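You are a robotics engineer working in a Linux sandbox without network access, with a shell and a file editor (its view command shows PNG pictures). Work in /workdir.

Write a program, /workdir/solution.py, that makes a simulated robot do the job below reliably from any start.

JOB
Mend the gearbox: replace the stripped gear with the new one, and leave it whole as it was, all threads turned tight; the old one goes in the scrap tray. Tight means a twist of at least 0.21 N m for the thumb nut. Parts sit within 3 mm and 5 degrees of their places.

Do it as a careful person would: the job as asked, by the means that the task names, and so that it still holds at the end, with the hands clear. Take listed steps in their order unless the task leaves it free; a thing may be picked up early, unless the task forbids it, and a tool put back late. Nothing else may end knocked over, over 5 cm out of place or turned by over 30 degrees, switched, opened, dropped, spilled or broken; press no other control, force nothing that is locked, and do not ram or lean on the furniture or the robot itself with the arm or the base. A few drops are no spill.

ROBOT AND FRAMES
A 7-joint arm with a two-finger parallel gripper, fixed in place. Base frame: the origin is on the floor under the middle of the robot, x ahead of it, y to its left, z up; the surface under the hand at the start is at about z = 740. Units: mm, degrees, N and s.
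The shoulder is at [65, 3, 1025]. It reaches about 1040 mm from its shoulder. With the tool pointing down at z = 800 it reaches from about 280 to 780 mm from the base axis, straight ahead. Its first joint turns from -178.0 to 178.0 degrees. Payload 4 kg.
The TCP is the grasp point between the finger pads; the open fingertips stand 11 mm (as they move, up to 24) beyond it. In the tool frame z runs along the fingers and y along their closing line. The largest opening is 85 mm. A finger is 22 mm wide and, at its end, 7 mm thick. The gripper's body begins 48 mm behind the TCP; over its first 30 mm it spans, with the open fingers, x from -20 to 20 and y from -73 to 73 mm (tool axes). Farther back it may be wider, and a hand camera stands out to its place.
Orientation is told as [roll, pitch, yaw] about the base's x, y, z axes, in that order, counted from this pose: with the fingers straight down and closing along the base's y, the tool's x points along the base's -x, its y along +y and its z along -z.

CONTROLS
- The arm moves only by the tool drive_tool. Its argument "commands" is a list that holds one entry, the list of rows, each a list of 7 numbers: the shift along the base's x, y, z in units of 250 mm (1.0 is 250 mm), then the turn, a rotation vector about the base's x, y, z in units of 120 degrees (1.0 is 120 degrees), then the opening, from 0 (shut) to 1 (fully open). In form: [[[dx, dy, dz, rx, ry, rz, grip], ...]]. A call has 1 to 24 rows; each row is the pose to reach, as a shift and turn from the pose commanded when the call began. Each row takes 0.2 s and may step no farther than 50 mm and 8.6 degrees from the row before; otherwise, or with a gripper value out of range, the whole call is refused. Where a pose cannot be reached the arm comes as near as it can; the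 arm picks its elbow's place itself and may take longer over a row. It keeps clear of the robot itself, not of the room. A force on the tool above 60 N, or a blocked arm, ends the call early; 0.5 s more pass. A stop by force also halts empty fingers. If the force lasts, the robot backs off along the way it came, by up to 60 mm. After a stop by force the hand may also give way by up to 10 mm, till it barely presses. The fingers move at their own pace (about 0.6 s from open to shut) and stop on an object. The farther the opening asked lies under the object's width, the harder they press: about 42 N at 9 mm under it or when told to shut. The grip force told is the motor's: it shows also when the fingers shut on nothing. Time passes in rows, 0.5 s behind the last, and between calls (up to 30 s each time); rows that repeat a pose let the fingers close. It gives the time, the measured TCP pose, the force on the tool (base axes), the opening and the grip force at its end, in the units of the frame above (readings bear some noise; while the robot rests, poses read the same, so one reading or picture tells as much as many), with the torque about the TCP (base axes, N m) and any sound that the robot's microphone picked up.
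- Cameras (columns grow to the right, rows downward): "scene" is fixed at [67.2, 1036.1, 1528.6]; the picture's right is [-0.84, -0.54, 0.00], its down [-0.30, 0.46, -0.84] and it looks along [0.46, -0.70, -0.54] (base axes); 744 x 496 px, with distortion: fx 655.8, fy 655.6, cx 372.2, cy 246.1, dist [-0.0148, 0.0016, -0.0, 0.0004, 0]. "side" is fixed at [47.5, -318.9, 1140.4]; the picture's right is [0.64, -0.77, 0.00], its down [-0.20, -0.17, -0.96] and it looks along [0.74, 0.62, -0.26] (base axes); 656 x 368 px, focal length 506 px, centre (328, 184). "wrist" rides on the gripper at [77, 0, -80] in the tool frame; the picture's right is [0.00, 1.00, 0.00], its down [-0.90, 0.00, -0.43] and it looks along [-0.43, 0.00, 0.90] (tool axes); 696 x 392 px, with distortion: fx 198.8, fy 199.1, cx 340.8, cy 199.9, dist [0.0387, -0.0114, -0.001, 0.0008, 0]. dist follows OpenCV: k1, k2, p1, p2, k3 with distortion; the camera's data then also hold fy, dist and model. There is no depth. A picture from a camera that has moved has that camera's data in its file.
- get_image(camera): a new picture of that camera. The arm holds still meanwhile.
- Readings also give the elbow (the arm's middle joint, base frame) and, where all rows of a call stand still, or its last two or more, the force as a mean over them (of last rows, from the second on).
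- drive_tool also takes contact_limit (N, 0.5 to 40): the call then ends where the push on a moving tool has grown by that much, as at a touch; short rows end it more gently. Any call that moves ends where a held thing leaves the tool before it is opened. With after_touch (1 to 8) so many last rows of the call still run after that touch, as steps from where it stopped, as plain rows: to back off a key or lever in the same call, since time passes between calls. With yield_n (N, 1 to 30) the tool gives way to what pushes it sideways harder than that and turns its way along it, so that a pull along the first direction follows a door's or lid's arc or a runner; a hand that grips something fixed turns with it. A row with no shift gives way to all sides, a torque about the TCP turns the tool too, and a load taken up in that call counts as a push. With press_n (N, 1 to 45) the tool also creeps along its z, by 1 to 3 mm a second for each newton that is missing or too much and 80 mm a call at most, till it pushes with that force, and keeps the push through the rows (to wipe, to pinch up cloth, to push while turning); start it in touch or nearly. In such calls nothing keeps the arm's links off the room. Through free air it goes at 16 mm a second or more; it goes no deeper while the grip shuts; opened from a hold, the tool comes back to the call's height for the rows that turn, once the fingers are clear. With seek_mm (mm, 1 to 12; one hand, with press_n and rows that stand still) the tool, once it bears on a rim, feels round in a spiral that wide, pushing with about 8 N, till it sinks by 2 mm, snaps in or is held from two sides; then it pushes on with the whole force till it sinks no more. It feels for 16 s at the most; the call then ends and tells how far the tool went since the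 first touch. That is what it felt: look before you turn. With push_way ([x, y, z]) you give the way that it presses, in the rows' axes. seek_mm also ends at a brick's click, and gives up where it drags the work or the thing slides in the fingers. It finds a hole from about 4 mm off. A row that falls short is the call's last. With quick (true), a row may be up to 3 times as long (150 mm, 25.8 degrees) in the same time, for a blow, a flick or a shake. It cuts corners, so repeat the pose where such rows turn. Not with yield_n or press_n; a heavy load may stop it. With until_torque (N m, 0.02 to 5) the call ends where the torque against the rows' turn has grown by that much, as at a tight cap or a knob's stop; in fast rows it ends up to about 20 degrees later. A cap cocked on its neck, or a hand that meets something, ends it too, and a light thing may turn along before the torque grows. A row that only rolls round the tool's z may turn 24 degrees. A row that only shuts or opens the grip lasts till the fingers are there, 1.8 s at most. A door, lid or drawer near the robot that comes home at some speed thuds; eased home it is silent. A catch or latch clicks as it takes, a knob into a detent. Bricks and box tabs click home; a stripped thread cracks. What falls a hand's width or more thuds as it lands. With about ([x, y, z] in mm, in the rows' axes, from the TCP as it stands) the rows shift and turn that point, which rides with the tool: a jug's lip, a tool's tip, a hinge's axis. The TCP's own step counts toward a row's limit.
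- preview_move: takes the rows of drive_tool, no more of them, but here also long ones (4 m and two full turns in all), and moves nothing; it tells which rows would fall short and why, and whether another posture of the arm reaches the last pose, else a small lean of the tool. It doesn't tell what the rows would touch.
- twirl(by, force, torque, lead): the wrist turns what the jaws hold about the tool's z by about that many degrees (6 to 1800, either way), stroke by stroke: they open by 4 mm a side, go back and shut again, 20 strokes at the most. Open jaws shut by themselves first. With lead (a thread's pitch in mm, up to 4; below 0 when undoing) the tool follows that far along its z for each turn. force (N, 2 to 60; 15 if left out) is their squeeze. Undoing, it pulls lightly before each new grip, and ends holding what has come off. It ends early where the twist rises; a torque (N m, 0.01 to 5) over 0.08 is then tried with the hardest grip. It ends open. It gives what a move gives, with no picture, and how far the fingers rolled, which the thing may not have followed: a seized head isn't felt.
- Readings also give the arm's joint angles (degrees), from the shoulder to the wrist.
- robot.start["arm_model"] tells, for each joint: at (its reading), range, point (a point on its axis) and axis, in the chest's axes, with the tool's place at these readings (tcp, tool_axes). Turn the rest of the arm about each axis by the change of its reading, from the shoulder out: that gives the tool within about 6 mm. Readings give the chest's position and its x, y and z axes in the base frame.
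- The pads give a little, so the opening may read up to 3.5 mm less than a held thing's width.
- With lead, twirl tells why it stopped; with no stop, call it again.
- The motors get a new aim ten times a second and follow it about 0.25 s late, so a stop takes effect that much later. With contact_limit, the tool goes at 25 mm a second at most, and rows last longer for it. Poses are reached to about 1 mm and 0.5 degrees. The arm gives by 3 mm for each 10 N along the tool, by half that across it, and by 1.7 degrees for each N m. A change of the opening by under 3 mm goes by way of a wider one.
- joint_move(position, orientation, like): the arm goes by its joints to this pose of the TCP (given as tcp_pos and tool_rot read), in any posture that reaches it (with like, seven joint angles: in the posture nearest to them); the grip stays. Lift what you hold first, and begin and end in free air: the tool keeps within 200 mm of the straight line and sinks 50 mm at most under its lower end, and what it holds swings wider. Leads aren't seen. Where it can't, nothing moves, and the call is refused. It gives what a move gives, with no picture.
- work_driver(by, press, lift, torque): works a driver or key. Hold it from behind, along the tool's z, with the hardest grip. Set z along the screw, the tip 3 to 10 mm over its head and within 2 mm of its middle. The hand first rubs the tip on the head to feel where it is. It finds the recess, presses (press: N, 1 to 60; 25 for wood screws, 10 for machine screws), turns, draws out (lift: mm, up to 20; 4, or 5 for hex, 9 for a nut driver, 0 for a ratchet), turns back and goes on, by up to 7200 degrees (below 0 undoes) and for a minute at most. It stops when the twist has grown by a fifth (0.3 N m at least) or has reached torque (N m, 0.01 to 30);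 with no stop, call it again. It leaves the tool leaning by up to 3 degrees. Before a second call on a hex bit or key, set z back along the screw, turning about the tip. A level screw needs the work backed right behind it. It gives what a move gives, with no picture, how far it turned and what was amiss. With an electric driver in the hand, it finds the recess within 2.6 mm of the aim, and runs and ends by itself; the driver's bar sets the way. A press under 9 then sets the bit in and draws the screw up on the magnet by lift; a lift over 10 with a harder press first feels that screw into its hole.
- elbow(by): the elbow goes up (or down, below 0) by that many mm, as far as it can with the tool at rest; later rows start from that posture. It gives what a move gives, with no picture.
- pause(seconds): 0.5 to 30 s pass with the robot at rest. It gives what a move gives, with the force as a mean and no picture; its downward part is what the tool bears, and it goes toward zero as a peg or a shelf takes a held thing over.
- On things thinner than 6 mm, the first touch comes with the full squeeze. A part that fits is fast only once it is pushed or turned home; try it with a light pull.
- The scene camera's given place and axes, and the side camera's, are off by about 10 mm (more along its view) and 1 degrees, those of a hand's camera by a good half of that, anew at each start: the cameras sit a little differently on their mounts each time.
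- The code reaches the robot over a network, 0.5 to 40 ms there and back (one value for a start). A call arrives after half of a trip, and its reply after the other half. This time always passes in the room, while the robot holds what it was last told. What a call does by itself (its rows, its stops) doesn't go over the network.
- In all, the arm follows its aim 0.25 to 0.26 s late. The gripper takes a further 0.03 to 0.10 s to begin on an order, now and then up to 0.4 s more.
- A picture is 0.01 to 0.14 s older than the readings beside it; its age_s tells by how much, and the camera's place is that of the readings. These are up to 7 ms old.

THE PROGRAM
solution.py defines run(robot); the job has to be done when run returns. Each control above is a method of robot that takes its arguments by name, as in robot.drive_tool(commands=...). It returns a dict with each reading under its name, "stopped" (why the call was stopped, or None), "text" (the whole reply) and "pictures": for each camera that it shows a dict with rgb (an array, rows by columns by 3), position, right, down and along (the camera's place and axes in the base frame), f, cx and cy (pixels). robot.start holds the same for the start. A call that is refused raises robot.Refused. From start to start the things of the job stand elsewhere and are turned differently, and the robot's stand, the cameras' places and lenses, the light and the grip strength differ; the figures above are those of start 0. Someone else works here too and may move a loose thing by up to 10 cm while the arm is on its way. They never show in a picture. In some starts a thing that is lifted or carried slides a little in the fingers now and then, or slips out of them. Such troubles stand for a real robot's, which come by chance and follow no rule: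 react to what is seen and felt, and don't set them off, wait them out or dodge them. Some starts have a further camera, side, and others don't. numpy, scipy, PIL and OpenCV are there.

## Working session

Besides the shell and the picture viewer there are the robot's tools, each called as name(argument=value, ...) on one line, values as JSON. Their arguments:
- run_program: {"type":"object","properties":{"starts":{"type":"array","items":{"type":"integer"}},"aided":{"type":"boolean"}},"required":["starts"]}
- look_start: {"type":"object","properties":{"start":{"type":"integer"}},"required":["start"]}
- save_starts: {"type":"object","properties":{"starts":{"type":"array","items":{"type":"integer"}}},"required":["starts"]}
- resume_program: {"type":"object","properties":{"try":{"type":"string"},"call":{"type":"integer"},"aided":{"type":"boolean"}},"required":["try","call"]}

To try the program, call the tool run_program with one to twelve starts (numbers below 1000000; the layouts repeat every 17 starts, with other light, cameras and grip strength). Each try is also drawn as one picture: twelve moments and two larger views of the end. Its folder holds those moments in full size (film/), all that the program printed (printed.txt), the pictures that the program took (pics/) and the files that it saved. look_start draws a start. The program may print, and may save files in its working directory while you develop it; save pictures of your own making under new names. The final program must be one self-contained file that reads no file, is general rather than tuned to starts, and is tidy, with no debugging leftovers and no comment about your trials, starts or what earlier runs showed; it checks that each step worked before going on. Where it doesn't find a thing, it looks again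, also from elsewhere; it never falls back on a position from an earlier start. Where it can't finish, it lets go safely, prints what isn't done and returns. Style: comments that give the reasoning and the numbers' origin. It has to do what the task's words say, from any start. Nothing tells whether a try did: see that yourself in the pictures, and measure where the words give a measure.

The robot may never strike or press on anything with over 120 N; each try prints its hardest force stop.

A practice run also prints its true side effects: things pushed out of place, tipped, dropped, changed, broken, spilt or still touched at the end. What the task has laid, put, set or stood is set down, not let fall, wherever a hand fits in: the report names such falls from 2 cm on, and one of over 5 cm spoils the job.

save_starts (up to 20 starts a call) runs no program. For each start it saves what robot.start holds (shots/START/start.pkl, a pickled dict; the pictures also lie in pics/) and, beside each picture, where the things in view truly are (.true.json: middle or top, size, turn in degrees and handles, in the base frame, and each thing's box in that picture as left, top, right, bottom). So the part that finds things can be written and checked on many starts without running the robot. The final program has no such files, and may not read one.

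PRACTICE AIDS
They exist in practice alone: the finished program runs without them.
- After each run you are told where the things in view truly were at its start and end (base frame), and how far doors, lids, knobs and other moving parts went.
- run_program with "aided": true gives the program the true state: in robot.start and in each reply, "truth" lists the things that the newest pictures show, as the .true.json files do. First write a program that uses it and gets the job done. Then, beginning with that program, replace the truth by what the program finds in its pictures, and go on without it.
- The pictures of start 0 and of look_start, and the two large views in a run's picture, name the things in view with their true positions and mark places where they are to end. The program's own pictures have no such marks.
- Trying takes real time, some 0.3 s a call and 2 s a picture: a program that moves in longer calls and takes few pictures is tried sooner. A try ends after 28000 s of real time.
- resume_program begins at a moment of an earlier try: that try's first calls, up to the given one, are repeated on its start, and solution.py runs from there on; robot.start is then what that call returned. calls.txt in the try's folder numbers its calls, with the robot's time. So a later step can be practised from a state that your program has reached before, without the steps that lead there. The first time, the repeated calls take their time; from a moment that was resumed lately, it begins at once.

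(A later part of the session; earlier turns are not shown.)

View /workdir/pics/m_scene_0.png

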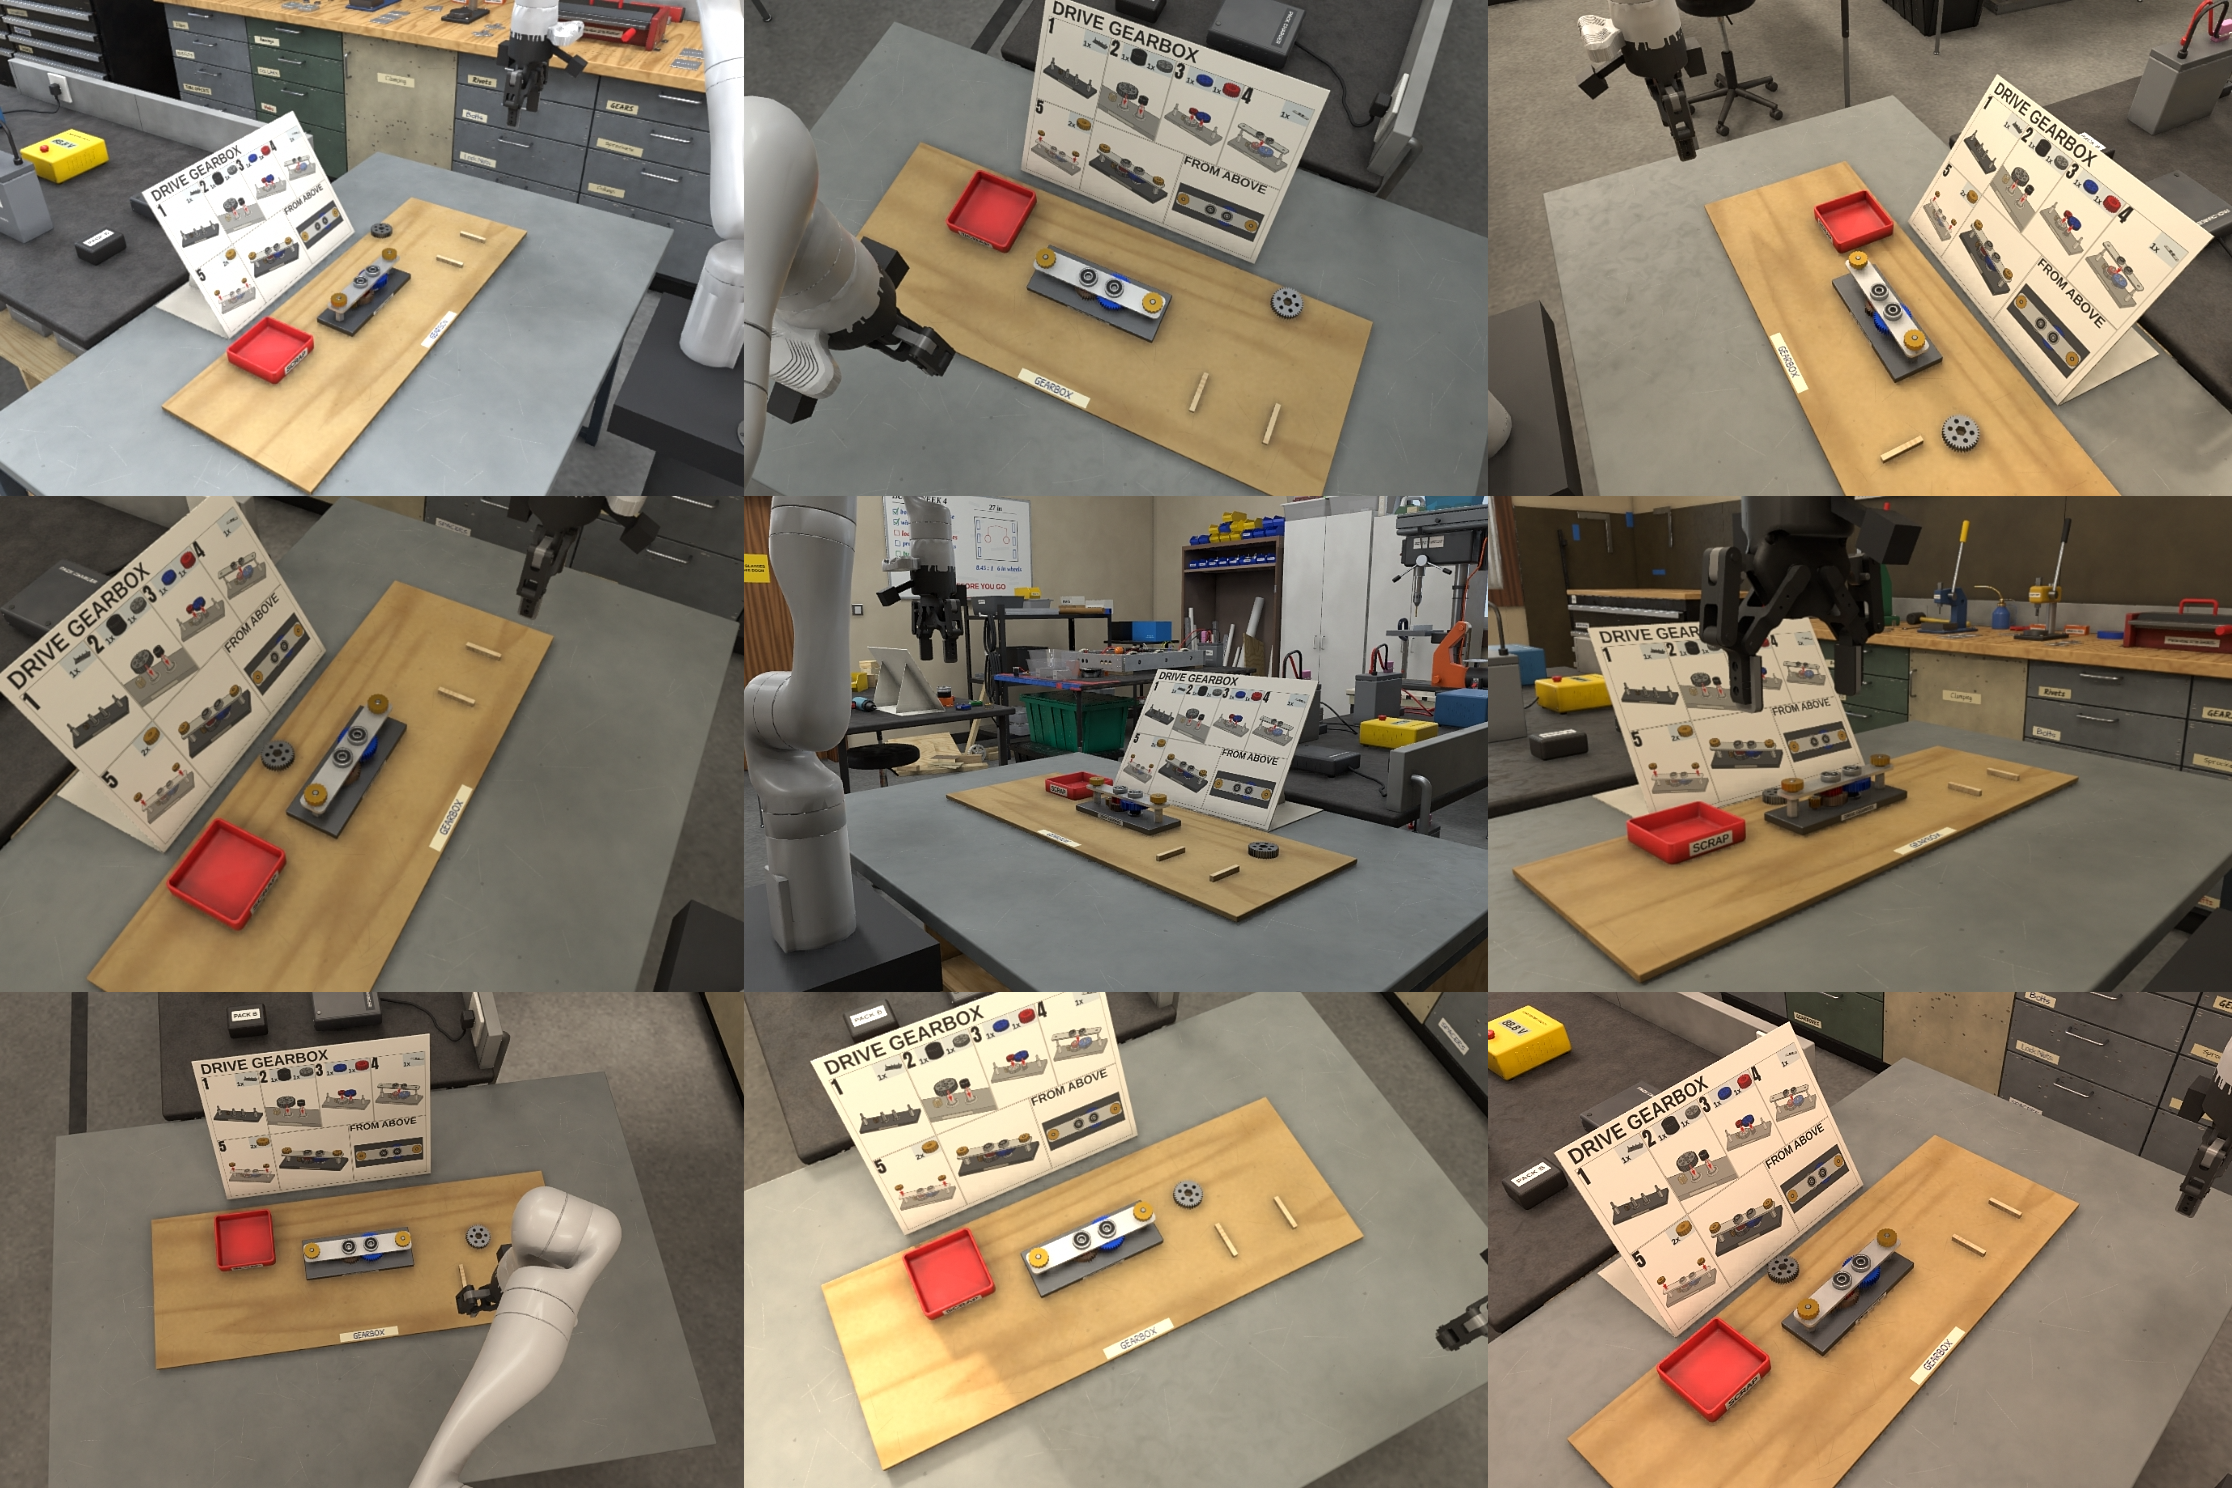

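View /workdir/pics/m_wrist_0.png

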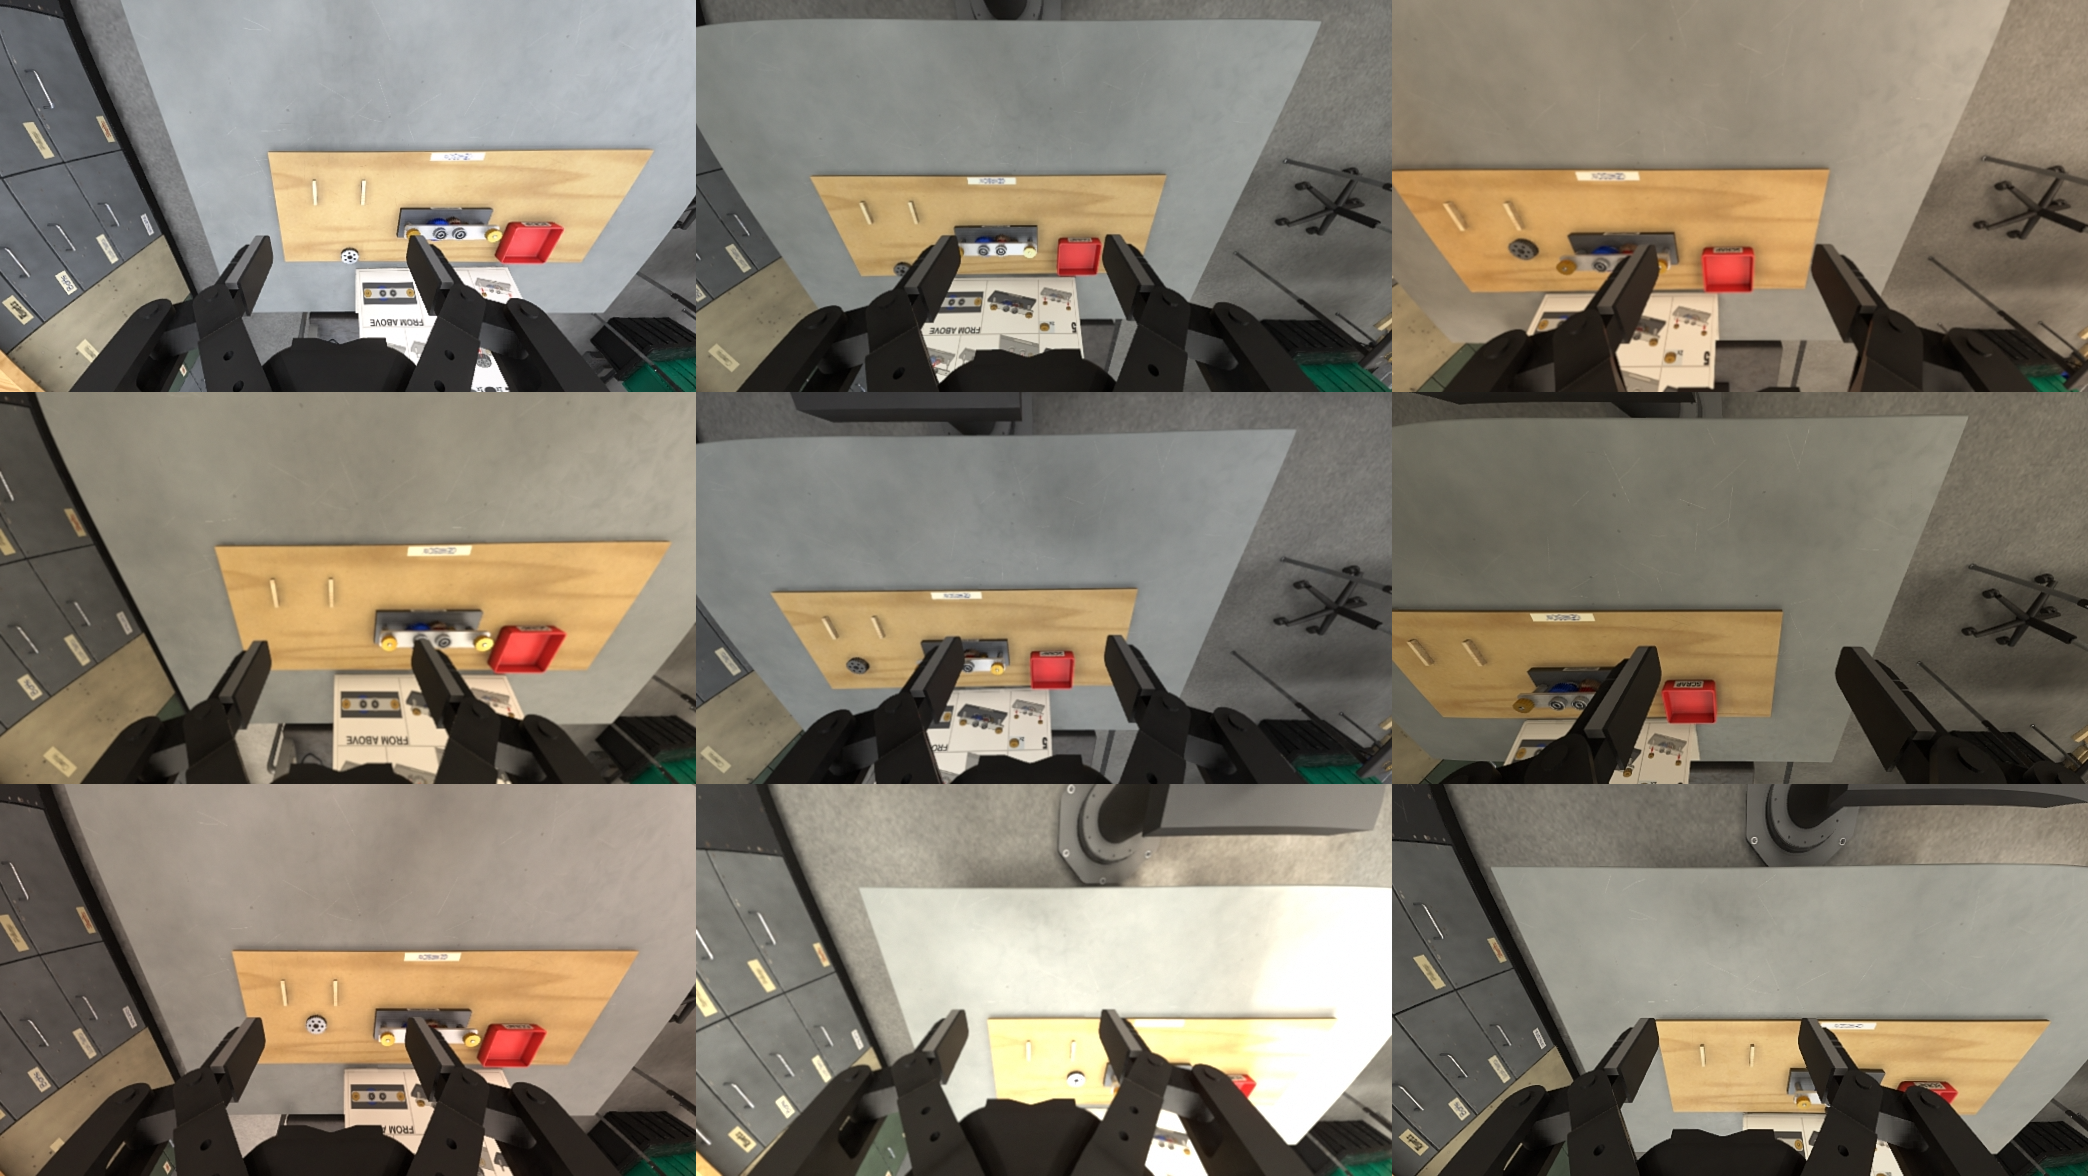

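View /workdir/pics/m_wrist_9.png

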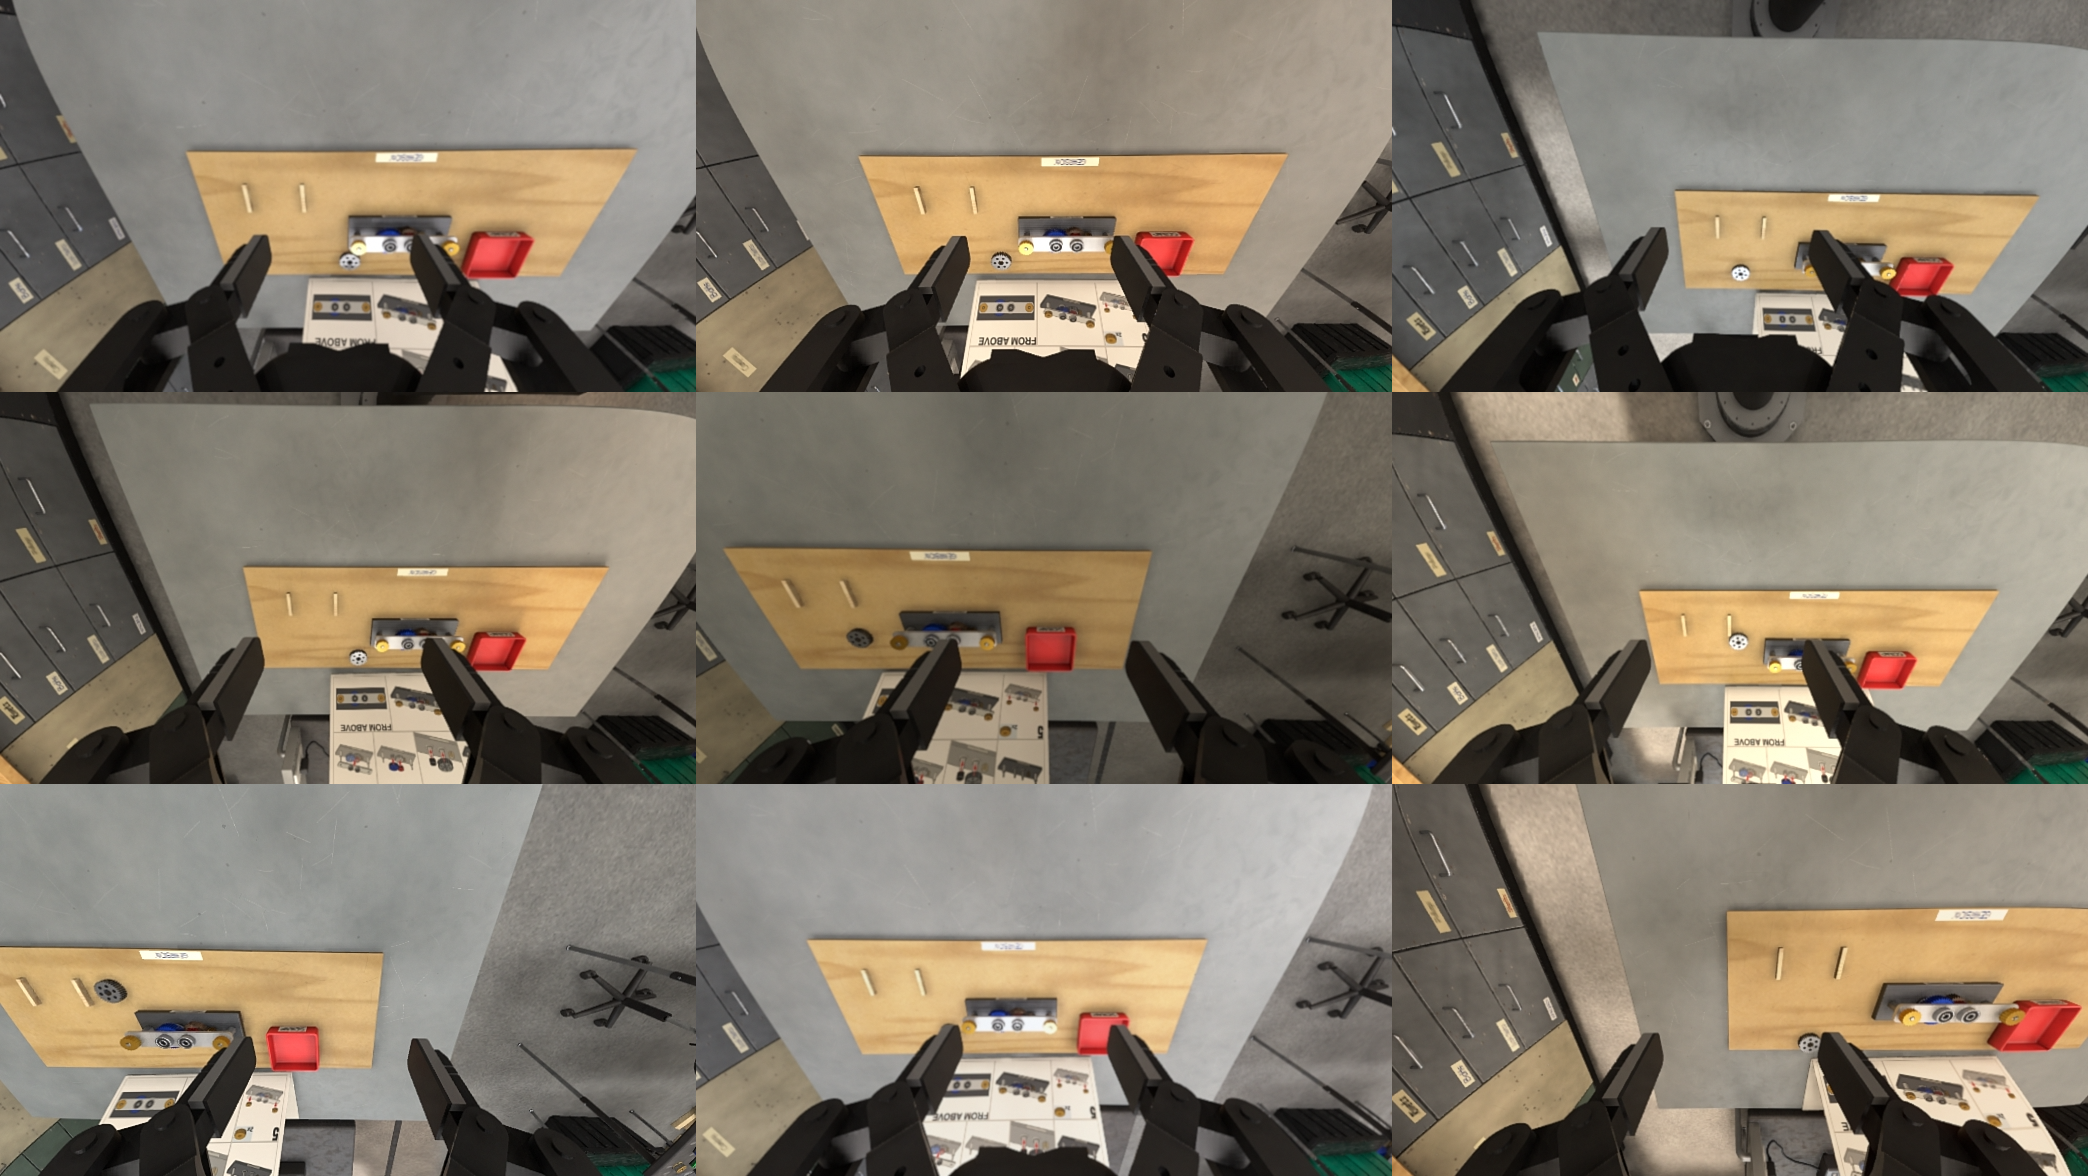

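```bash
cd /workdir; python3 -c "
from PIL import Image
a=Image.open('shots/1/pics/000_scene.png').crop((260,0,600,360)).resize((1020,1080),Image.LANCZOS)
b=Image.open('shots/5/pics/000_scene.png').crop((260,240,440,350)).resize((900,550),Image.LANCZOS)
c=Image.open('shots/3/pics/000_scene.png').crop((240,190,420,350)).resize((596,530),Image.LANCZOS)
im=Image.new('RGB',(1920,1080)); im.paste(a,(0,0)); im.paste(b,(1020,0)); im.paste(c,(1020,550)); im.save('pics/z1.png')
import pickle,numpy as np
from scipy.spatial.transform import Rotation as R
for s in range(20):
    d=pickle.load(open(f'shots/{s}/start.pkl','rb')); p=d['pictures']['wrist']
    Rt=R.from_euler('xyz',d['tool_rot'],degrees=True).as_matrix()@np.diag([-1,1,-1])
    print(s,np.round(Rt.T@(p['position']-d['tcp_pos']),1),np.round(Rt.T@p['along'],3),np.round(Rt.T@p['right'],3),p['f'],p['cx'],p['cy'],p.get('dist'),d['joint angles'],d['arm_model']['point'][1])
"
```

```text
0 [ 76.8   0.1 -79.2] [-0.431  0.001  0.902] [ 0.001  1.    -0.001] 198.8 340.8 199.9 [ 0.0387 -0.0114 -0.001   0.0008  0.    ] [121.7, -41.9, 80.1, 87.2, 41.8, 98.6, 142.7] [64.6, 2.8, 0.0]
1 [ 77.5   0.1 -79.4] [-0.431 -0.001  0.903] [-0.001  1.     0.001] 198.8 340.8 199.9 [ 0.0387 -0.0114 -0.001   0.0008  0.    ] [-26.1, 21.3, -61.1, 80.8, 18.6, 88.5, 146.3] [57.6, -4.8, 0.0]
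2 [ 76.6   0.  -79.4] [-0.43   0.     0.903] [-0.  1. -0.] 198.8 340.8 199.9 [ 0.0387 -0.0114 -0.001   0.0008  0.    ] [-17.5, 21.8, -52.1, 92.6, 17.7, 74.3, 142.6] [58.4, -5.1, 0.0]
3 [ 76.4  -0.1 -79.3] [-0.43  -0.001  0.903] [0.    1.    0.001] 198.8 340.8 199.9 [ 0.0387 -0.0114 -0.001   0.0008  0.    ] [-14.2, 27.5, 30.5, 77.2, -13.8, 79.0, -135.6] [58.7, -5.2, 0.0]
4 [ 76.8   0.3 -79.5] [-0.429 -0.002  0.903] [-0.002  1.     0.001] 198.8 340.8 199.9 [ 0.0387 -0.0114 -0.001   0.0008  0.    ] [25.1, 11.6, -15.9, 90.2, 3.2, 78.6, 138.6] [62.3, -4.9, 0.0]
5 [ 77.2  -0.1 -79.5] [-0.43  -0.001  0.903] [-0.001  1.     0.   ] 198.8 340.8 199.9 [ 0.0387 -0.0114 -0.001   0.0008  0.    ] [38.7, 15.6, -6.2, 97.1, 1.8, 67.4, 134.7] [63.4, -4.2, 0.0]
6 [ 77.4   0.4 -79.2] [-0.43  -0.001  0.903] [-0.001  1.     0.001] 198.8 340.8 199.9 [ 0.0387 -0.0114 -0.001   0.0008  0.    ] [13.7, 22.2, 45.7, 83.3, -15.9, 81.1, -147.7] [61.3, -5.2, 0.0]
7 [ 79.3  -0.1 -78.7] [-0.43  -0.001  0.903] [-0.001  1.     0.001] 198.8 340.8 199.9 [ 0.0387 -0.0114 -0.001   0.0008  0.    ] [-48.7, 15.8, 3.5, 88.7, -1.0, 75.5, -127.7] [56.0, -3.5, 0.0]
8 [ 76.9   0.  -79.4] [-0.432 -0.     0.902] [-0.  1.  0.] 198.8 340.8 199.9 [ 0.0387 -0.0114 -0.001   0.0008  0.    ] [-41.3, 14.8, 4.0, 97.3, -1.1, 67.9, -134.4] [56.5, -4.0, 0.0]
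9 [ 77.    0.1 -79.2] [-0.43  -0.     0.903] [-0.001  1.     0.   ] 198.8 340.8 199.9 [ 0.0387 -0.0114 -0.001   0.0008  0.    ] [4.0, 27.6, 37.9, 78.0, -16.8, 80.0, -146.4] [60.4, -5.4, 0.0]
10 [ 77.1   0.  -79.4] [-0.431  0.001  0.902] [ 0.001  1.    -0.001] 198.8 340.8 199.9 [ 0.0387 -0.0114 -0.001   0.0008  0.    ] [47.1, 34.1, 91.1, 93.1, -34.1, 88.1, -134.5] [63.9, -3.7, 0.0]
11 [ 76.5  -0.2 -79.3] [-0.43  -0.002  0.903] [-0.002  1.     0.001] 198.8 340.8 199.9 [ 0.0387 -0.0114 -0.001   0.0008  0.    ] [-1.9, 15.9, 38.1, 85.4, -9.8, 82.1, -139.7] [59.8, -5.4, 0.0]
12 [ 76.5  -0.1 -79.1] [-0.432  0.     0.902] [-0.001  1.    -0.001] 198.8 340.8 199.9 [ 0.0387 -0.0114 -0.001   0.0008  0.    ] [-10.1, 13.6, 30.8, 81.9, -7.0, 86.4, -139.4] [59.1, -5.3, 0.0]
13 [ 77.3   0.3 -79.4] [-0.43  -0.     0.903] [0.001 1.    0.001] 198.8 340.8 199.9 [ 0.0387 -0.0114 -0.001   0.0008  0.    ] [-31.8, 26.9, -70.1, 88.1, 25.4, 82.9, 140.5] [57.2, -4.6, 0.0]
14 [ 76.8   0.3 -78.9] [-0.43   0.     0.903] [-0.001  1.    -0.001] 198.8 340.8 199.9 [ 0.0387 -0.0114 -0.001   0.0008  0.    ] [3.3, 12.2, 19.1, 85.7, -4.0, 82.8, -164.2] [60.3, -5.4, 0.0]
15 [ 77.   -0.5 -79.4] [-0.43  -0.002  0.903] [-0.     1.     0.002] 198.8 340.8 199.9 [ 0.0387 -0.0114 -0.001   0.0008  0.    ] [-24.5, 23.7, -61.4, 89.7, 21.1, 79.1, 141.2] [57.8, -4.9, 0.0]
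16 [ 77.2   0.2 -79.6] [-0.432 -0.001  0.902] [0.    1.    0.002] 198.8 340.8 199.9 [ 0.0387 -0.0114 -0.001   0.0008  0.    ] [-36.7, 26.5, -71.6, 85.5, 25.1, 85.9, 145.2] [56.8, -4.3, 0.0]
17 [ 76.7  -0.2 -79.3] [-0.43  -0.001  0.903] [-0.  1.  0.] 198.8 340.8 199.9 [ 0.0387 -0.0114 -0.001   0.0008  0.    ] [1.6, 27.8, 37.8, 78.1, -16.9, 79.8, -144.1] [60.1, -5.4, 0.0]
18 [ 76.6   0.1 -79.2] [-0.432 -0.001  0.902] [-0.001  1.     0.001] 198.8 340.8 199.9 [ 0.0387 -0.0114 -0.001   0.0008  0.    ] [-26.9, 23.8, 20.3, 74.4, -8.1, 83.2, -133.5] [57.6, -4.8, 0.0]
19 [ 76.7  -0.1 -79.2] [-0.431 -0.001  0.902] [-0.001  1.     0.   ] 198.8 340.8 199.9 [ 0.0387 -0.0114 -0.001   0.0008  0.    ] [-47.6, 16.1, 2.7, 84.2, -0.8, 79.7, -129.7] [56.0, -3.6, 0.0]
```

View /workdir/pics/z1.png

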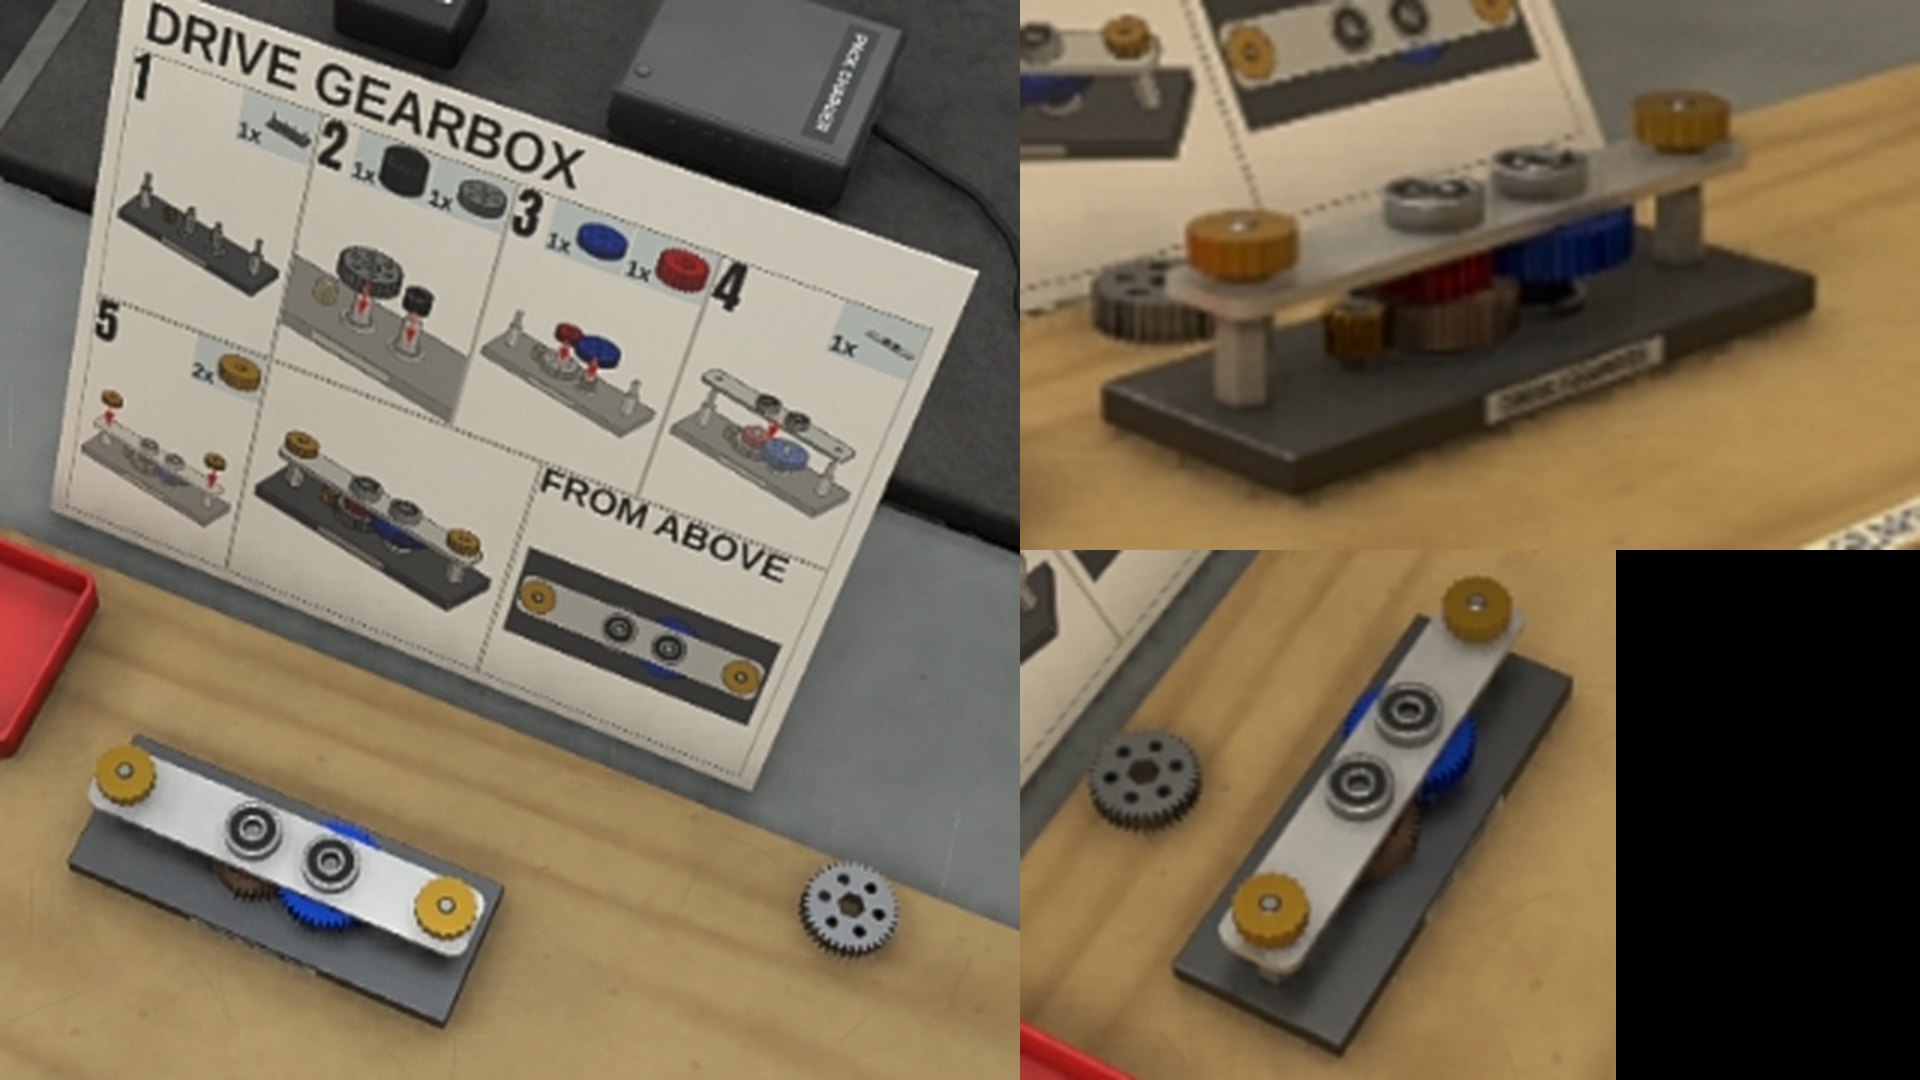

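```bash
cd /workdir; for s in 0 5 7 17; do cat shots/$s/pics/000_wrist.json; echo; python3 -c "
from PIL import Image
import pickle,numpy as np,json
im=np.array(Image.open('shots/$s/pics/000_wrist.png')); d=pickle.load(open('shots/$s/start.pkl','rb'));p=d['pictures']['wrist']
print(im.shape,p['rgb'].shape,p['f'],np.abs(im.astype(int)-p['rgb']).max() if im.shape==p['rgb'].shape else None)
for o in json.load(open('shots/$s/pics/000_wrist.true.json'))['things']:
  if 'box' in o:
    v=np.array(o['centre'])-p['position']; x=v@p['right']/(v@p['along']); y=v@p['down']/(v@p['along'])
    b=o['box'];print(o['name'],round(x*p['f']+p['cx'],1),round(y*p['f']+p['cy'],1),(b[0]+b[2])/2,(b[1]+b[3])/2)
"; done
```

```text
{"position": [381.7, -37.5, 1163.2], "right": [0.0004, 1.0, 0.0006], "down": [0.9017, -0.0006, 0.4322], "along": [0.4322, 0.0004, -0.9017], "f": 198.8, "cx": 340.8, "cy": 199.9, "fy": 199.1, "dist": [0.0387, -0.0114, -0.001, 0.0008, 0], "model": "radial", "age_s": 0.126}
(392, 696, 3) (392, 696, 3) 198.8 0
new gear 350.5 257.6 350.0 255.5
large gear 439.0 231.1 437.0 229.0
gearbox cover 453.5 235.0 452.0 232.5
thumb nut 494.2 236.3 493.5 235.0
thumb nut 415.1 236.4 413.5 234.0
stripped gear 454.4 228.1 454.5 220.5
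gearbox base 449.2 230.1 446.5 223.0
gearbox kit board 444.4 215.2 461.0 206.5
{"position": [273.3, 277.2, 1079.7], "right": [0.0008, 1.0, -0.0004], "down": [0.9027, -0.0005, 0.4303], "along": [0.4303, -0.0007, -0.9027], "f": 198.8, "cx": 340.8, "cy": 199.9, "fy": 199.1, "dist": [0.0387, -0.0114, -0.001, 0.0008, 0], "model": "radial", "age_s": 0.039}
(392, 696, 3) (392, 696, 3) 198.8 0
small gear 198.9 296.9 195.0 297.5
large gear 179.1 296.9 171.5 296.0
gearbox cover 186.4 303.3 164.5 309.5
thumb nut 142.3 305.5 131.5 313.5
stripped gear 202.4 292.1 197.0 293.5
scrap tray 297.4 304.6 297.0 309.0
{"position": [244.0, -327.0, 1119.7], "right": [0.0006, 1.0, -0.0009], "down": [0.9028, -0.0001, 0.43], "along": [0.43, -0.0011, -0.9028], "f": 198.8, "cx": 340.8, "cy": 199.9, "fy": 199.1, "dist": [0.0387, -0.0114, -0.001, 0.0008, 0], "model": "radial", "age_s": 0.04}
(392, 696, 3) (392, 696, 3) 198.8 0
new gear 381.5 299.2 380.5 295.0
gearbox cover 460.5 310.9 419.0 304.0
{"position": [437.0, -177.5, 1107.5], "right": [0.0003, 1.0, -0.0005], "down": [0.9026, -0.0, 0.4305], "along": [0.4305, -0.0006, -0.9026], "f": 198.8, "cx": 340.8, "cy": 199.9, "fy": 199.1, "dist": [0.0387, -0.0114, -0.001, 0.0008, 0], "model": "radial", "age_s": 0.092}
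(392, 696, 3) (392, 696, 3) 198.8 0
new gear 414.4 256.2 417.5 259.0
large gear 532.8 224.1 545.0 226.0
gearbox cover 553.7 228.5 563.5 229.5
thumb nut 604.3 230.1 620.5 232.5
thumb nut 508.6 230.1 517.5 233.0
stripped gear 548.5 220.7 564.0 215.0
```

View /workdir/shots/5/pics/000_wrist.png

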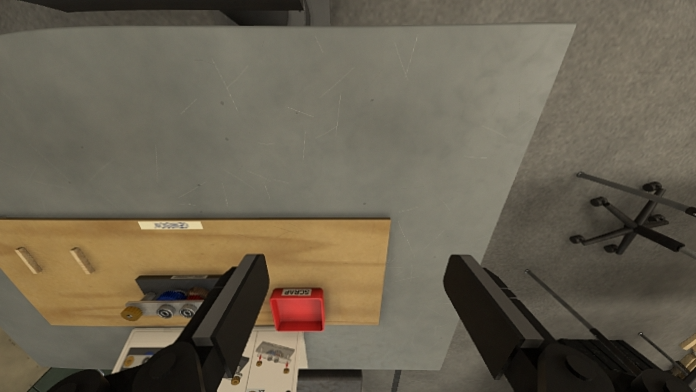

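```bash
cd /workdir; cat > dev/lib0.py <<'E'
import numpy as np, pickle, time
from scipy.spatial.transform import Rotation as Rot
DOWN=np.diag([-1.,1,-1])
LOG=[]
class Arm:
    def __init__(s,robot):
        s.robot=robot; s.r=robot.start; s.grip=min(1,s.r['finger_gap']/85) if s.r['finger_force']<2 else 0; s.v=True
    @property
    def pos(s): return np.array(s.r['tcp_pos'],float)
    @property
    def rot(s): return Rot.from_euler('xyz',s.r['tool_rot'],degrees=True)
    def call(s,name,**k):
        t=time.time()
        s.r=getattr(s.robot,name)(**k); r=s.r
        LOG.append((name,k,r))
        if s.v: print(len(LOG),name,{a:b for a,b in k.items() if a!='commands'},'t',r.get('clock'),r.get('tcp_pos'),r.get('tool_rot'),'F',r.get('force'),'T',r.get('ft_torque'),'gap',r.get('finger_gap'),r.get('finger_force'),r['stopped'],list(r['pictures']),[l for l in r['text'].split('\n') if l.split(':')[0] not in ('clock','tcp_pos','tool_rot','force','ft_torque','finger_gap','finger_force','joint angles','elbow','chest position','chest axes')])
        return r
    def move(s,p=None,rpy=None,gap=None,step=40,hold=0,**k):
        d=np.zeros(3) if p is None else np.array(p,float)-s.pos
        rv=np.zeros(3) if rpy is None else (Rot.from_euler('xyz',rpy,degrees=True)*s.rot.inv()).as_rotvec(degrees=True)
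        return s.by(d,rv,gap,step,hold,**k)
    def by(s,d,rv=(0,0,0),gap=None,step=40,hold=0,astep=8,**k):
        d=np.array(d,float); rv=np.array(rv,float)
        if gap is not None: s.grip=float(np.clip(gap/85,0,1))
        n=int(max(1,np.ceil(np.linalg.norm(d)/step),np.ceil(np.linalg.norm(rv)/astep)))
        done=0
        while done<n:
            m=min(24-hold,n-done)
            rows=[[*(d*i/n/250),*(rv*i/n/120),s.grip] for i in range(1,m+1)]
            done+=m
            if done==n: rows+= [rows[-1]]*hold
            r=s.call('drive_tool',commands=[[[float(x) for x in q] for q in rows]],**k)
            if r['stopped']: break
        return r
    def pic(s,c='wrist'):
        r=s.robot.get_image(camera=c); LOG.append(('get_image',{'camera':c,'pose':(s.r['tcp_pos'],s.r['tool_rot'])},r)); return r
def save(name='log.pkl'): pickle.dump(LOG,open(name,'wb'))
def find(r,name): return [o for o in (r['truth']['things'] if isinstance(r['truth'],dict) else r['truth']) if o['name']==name]
E
cat > dev/e1.py <<'E'
def run(robot):
    a=Arm(robot)
    print(robot.start['truth'])
    c=np.array(find(robot.start,'gearbox cover')[0]['centre'])
    try:
        for p,rpy in [((0,0,130),(0,0,0)),((0,-120,130),(0,0,0)),((-60,0,60),(0,0,0)),((0,0,50),(0,0,0)),((0,0,50),(0,0,60)),((0,0,50),(0,0,90)),((0,0,50),(0,0,-60)),((0,0,50),(0,0,-90)),((-40,0,40),(0,-30,0)),((0,-86,50),(0,0,0))]:
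            a.move(c+p,rpy); r=a.pic()
        print({k:v for k,v in r.items() if k not in('pictures',)})
        a.pic('side');a.pic('scene')
        a.move(c+(0,-86,50),(0,0,0),gap=45)
        a.move(c+(0,-86,24),(0,0,0),contact_limit=5)
        a.pic();a.pic('side')
        a.call('twirl',by=-1800,lead=-1.25,torque=0.6)
        a.pic();a.pic('side')
    finally: save()
E
cat dev/lib0.py dev/e1.py > solution.py
```

```text
(no output)
```

run_program(starts=[0], aided=true)

```text
start 0: the program ran to its end; ended at 92 s after 29 calls; force stops 0; side effects: none; picture: runs/002_start0/film.png
truly, at the start (base frame, mm): new gear middle [744.0, -12.0, 758.0], turned 68.0 degrees; small gear middle [640.0, 226.0, 788.0], turned -90.0 degrees; large gear middle [640.0, 185.0, 788.0], turned -90.0 degrees; gearbox cover middle [640.0, 210.0, 803.0], turned -90.0 degrees; thumb nut middle [640.0, 296.0, 808.0], turned -90.0 degrees; thumb nut middle [640.0, 124.0, 808.0], turned -90.0 degrees; stripped gear middle [640.0, 226.0, 776.0], turned -90.0 degrees; scrap tray top [695.0, 425.0, 755.0], turned -90.0 degrees; gearbox base middle [640.0, 210.0, 784.0], turned -90.0 degrees; gearbox kit board middle [620.0, 210.0, 751.0], turned -90.0 degrees
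truly, at the end (base frame, mm): new gear middle [744.0, -12.0, 758.0], turned 68.0 degrees; small gear middle [640.0, 226.0, 788.0], turned -90.0 degrees; large gear middle [640.0, 185.0, 788.0], turned -90.0 degrees; gearbox cover middle [640.0, 210.0, 803.0], turned -90.0 degrees; thumb nut middle [640.0, 296.0, 808.0], turned -90.0 degrees; thumb nut middle [640.0, 124.0, 810.0], turned -70.0 degrees; stripped gear middle [640.0, 226.0, 776.0], turned -90.0 degrees; scrap tray top [695.0, 425.0, 755.0], turned -90.0 degrees; gearbox base middle [640.0, 210.0, 784.0], turned -90.0 degrees; gearbox kit board middle [620.0, 210.0, 751.0], turned -90.0 degrees; drive gearbox leaflet middle [894.0, 219.0, 873.0], turned -89.0 degrees; scrap tray middle [695.0, 425.0, 765.0], turned -90.0 degrees
 852.1] [0.4, 0.5, 0.0] F [0.3, -0.1, 0.1] T [-0.03, -0.05, 0.0] gap 85.4 0.1 None [] ["joints allow a turn about the tool's z of: [330.0, -40.0]"]
{'stopped': None, 'text': 'taken', 'taken': '', 'truth': [{'name': 'new gear', 'centre': [744.0, -12.0, 758.0], 'size': [45.0, 44.0, 12.0], 'yaw': 68.0, 'tilt': 0, 'foot_top_z': [751.0, 764.0]}, {'name': 'small gear', 'centre': [640.0, 226.0, 788.0], 'size': [30.0, 29.0, 12.0], 'yaw': -90.0, 'tilt': 0, 'foot_top_z': [782.0, 794.0]}, {'name': 'large gear', 'centre': [640.0, 185.0, 788.0], 'size': [53.0, 52.0, 12.0], 'yaw': -90.0, 'tilt': 0, 'foot_top_z': [782.0, 794.0]}, {'name': 'gearbox cover', 'centre': [640.0, 210.0, 803.0], 'size': [204.0, 36.0, 14.0], 'yaw': -90.0, 'tilt': 0, 'foot_top_z': [796.0, 810.0]}, {'name': 'thumb nut', 'centre': [640.0, 296.0, 808.0], 'size': [30.0, 30.0, 14.0], 'yaw': -90.0, 'tilt': 0, 'foot_top_z': [801.0, 815.0]}, {'name': 'thumb nut', 'centre': [640.0, 124.0, 808.0], 'size': [30.0, 30.0, 14.0], 'yaw':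 -90.0, 'tilt': 0, 'foot_top_z': [801.0, 815.0]}, {'name': 'stripped gear', 'centre': [640.0, 226.0, 776.0], 'size': [45.0, 44.0, 12.0], 'yaw': -90.0, 'tilt': 0, 'foot_top_z': [769.0, 782.0]}, {'name': 'scrap tray', 'top': [695.0, 425.0, 755.0], 'size': [96.0, 96.0], 'yaw': -90.0}, {'name': 'gearbox base', 'centre': [640.0, 210.0, 784.0], 'size': [210.0, 80.0, 64.0], 'yaw': -90.0, 'tilt': 0, 'foot_top_z': [751.0, 816.0]}, {'name': 'gearbox kit board', 'centre': [620.0, 210.0, 751.0], 'size': [800.0, 300.0, 22.0], 'yaw': -90.0, 'tilt': 0, 'foot_top_z': [740.0, 761.0]}, {'name': 'drive gearbox leaflet', 'centre': [894.0, 219.0, 873.0], 'size': [420.0, 193.0, 265.0], 'yaw': -89.0, 'tilt': 0, 'foot_top_z': [740.0, 1005.0]}, {'name': 'scrap tray', 'centre': [695.0, 425.0, 765.0], 'size': [110.0, 110.0, 28.0], 'yaw': -90.0, 'tilt': 0, 'foot_top_z': [751.0, 779.0]}]}
23 drive_tool {} t 20.3 [640.4, 123.9, 853.0] [-0.3, -0.4, -0.1] F [-0.3, -0.2, 0.7] T [0.0, 0.01, 0.02] gap 45.3 0.0 None [] ["joints allow a turn about the tool's z of: [320.0, -40.0]"]
24 drive_tool {'contact_limit': 5} t 21.8 [638.9, 122.9, 827.0] [-0.1, 0.4, -0.1] F [0.3, 0.4, -0.5] T [0.0, -0.01, -0.03] gap 45.3 0.1 None [] ["joints allow a turn about the tool's z of: [320.0, -40.0]"]
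27 twirl {'by': -1800, 'lead': -1.25, 'torque': 0.6} t 92.0 [640.0, 124.1, 829.5] [0.1, 0.0, 20.1] F [0.3, 0.3, -0.5] T [0.03, -0.03, 0.03] gap 44.9 0.0 None [] ['mean force: [-0.08, -0.25, 0.02]', 'fingers rolled: -740.0', 'strokes: 5']
```

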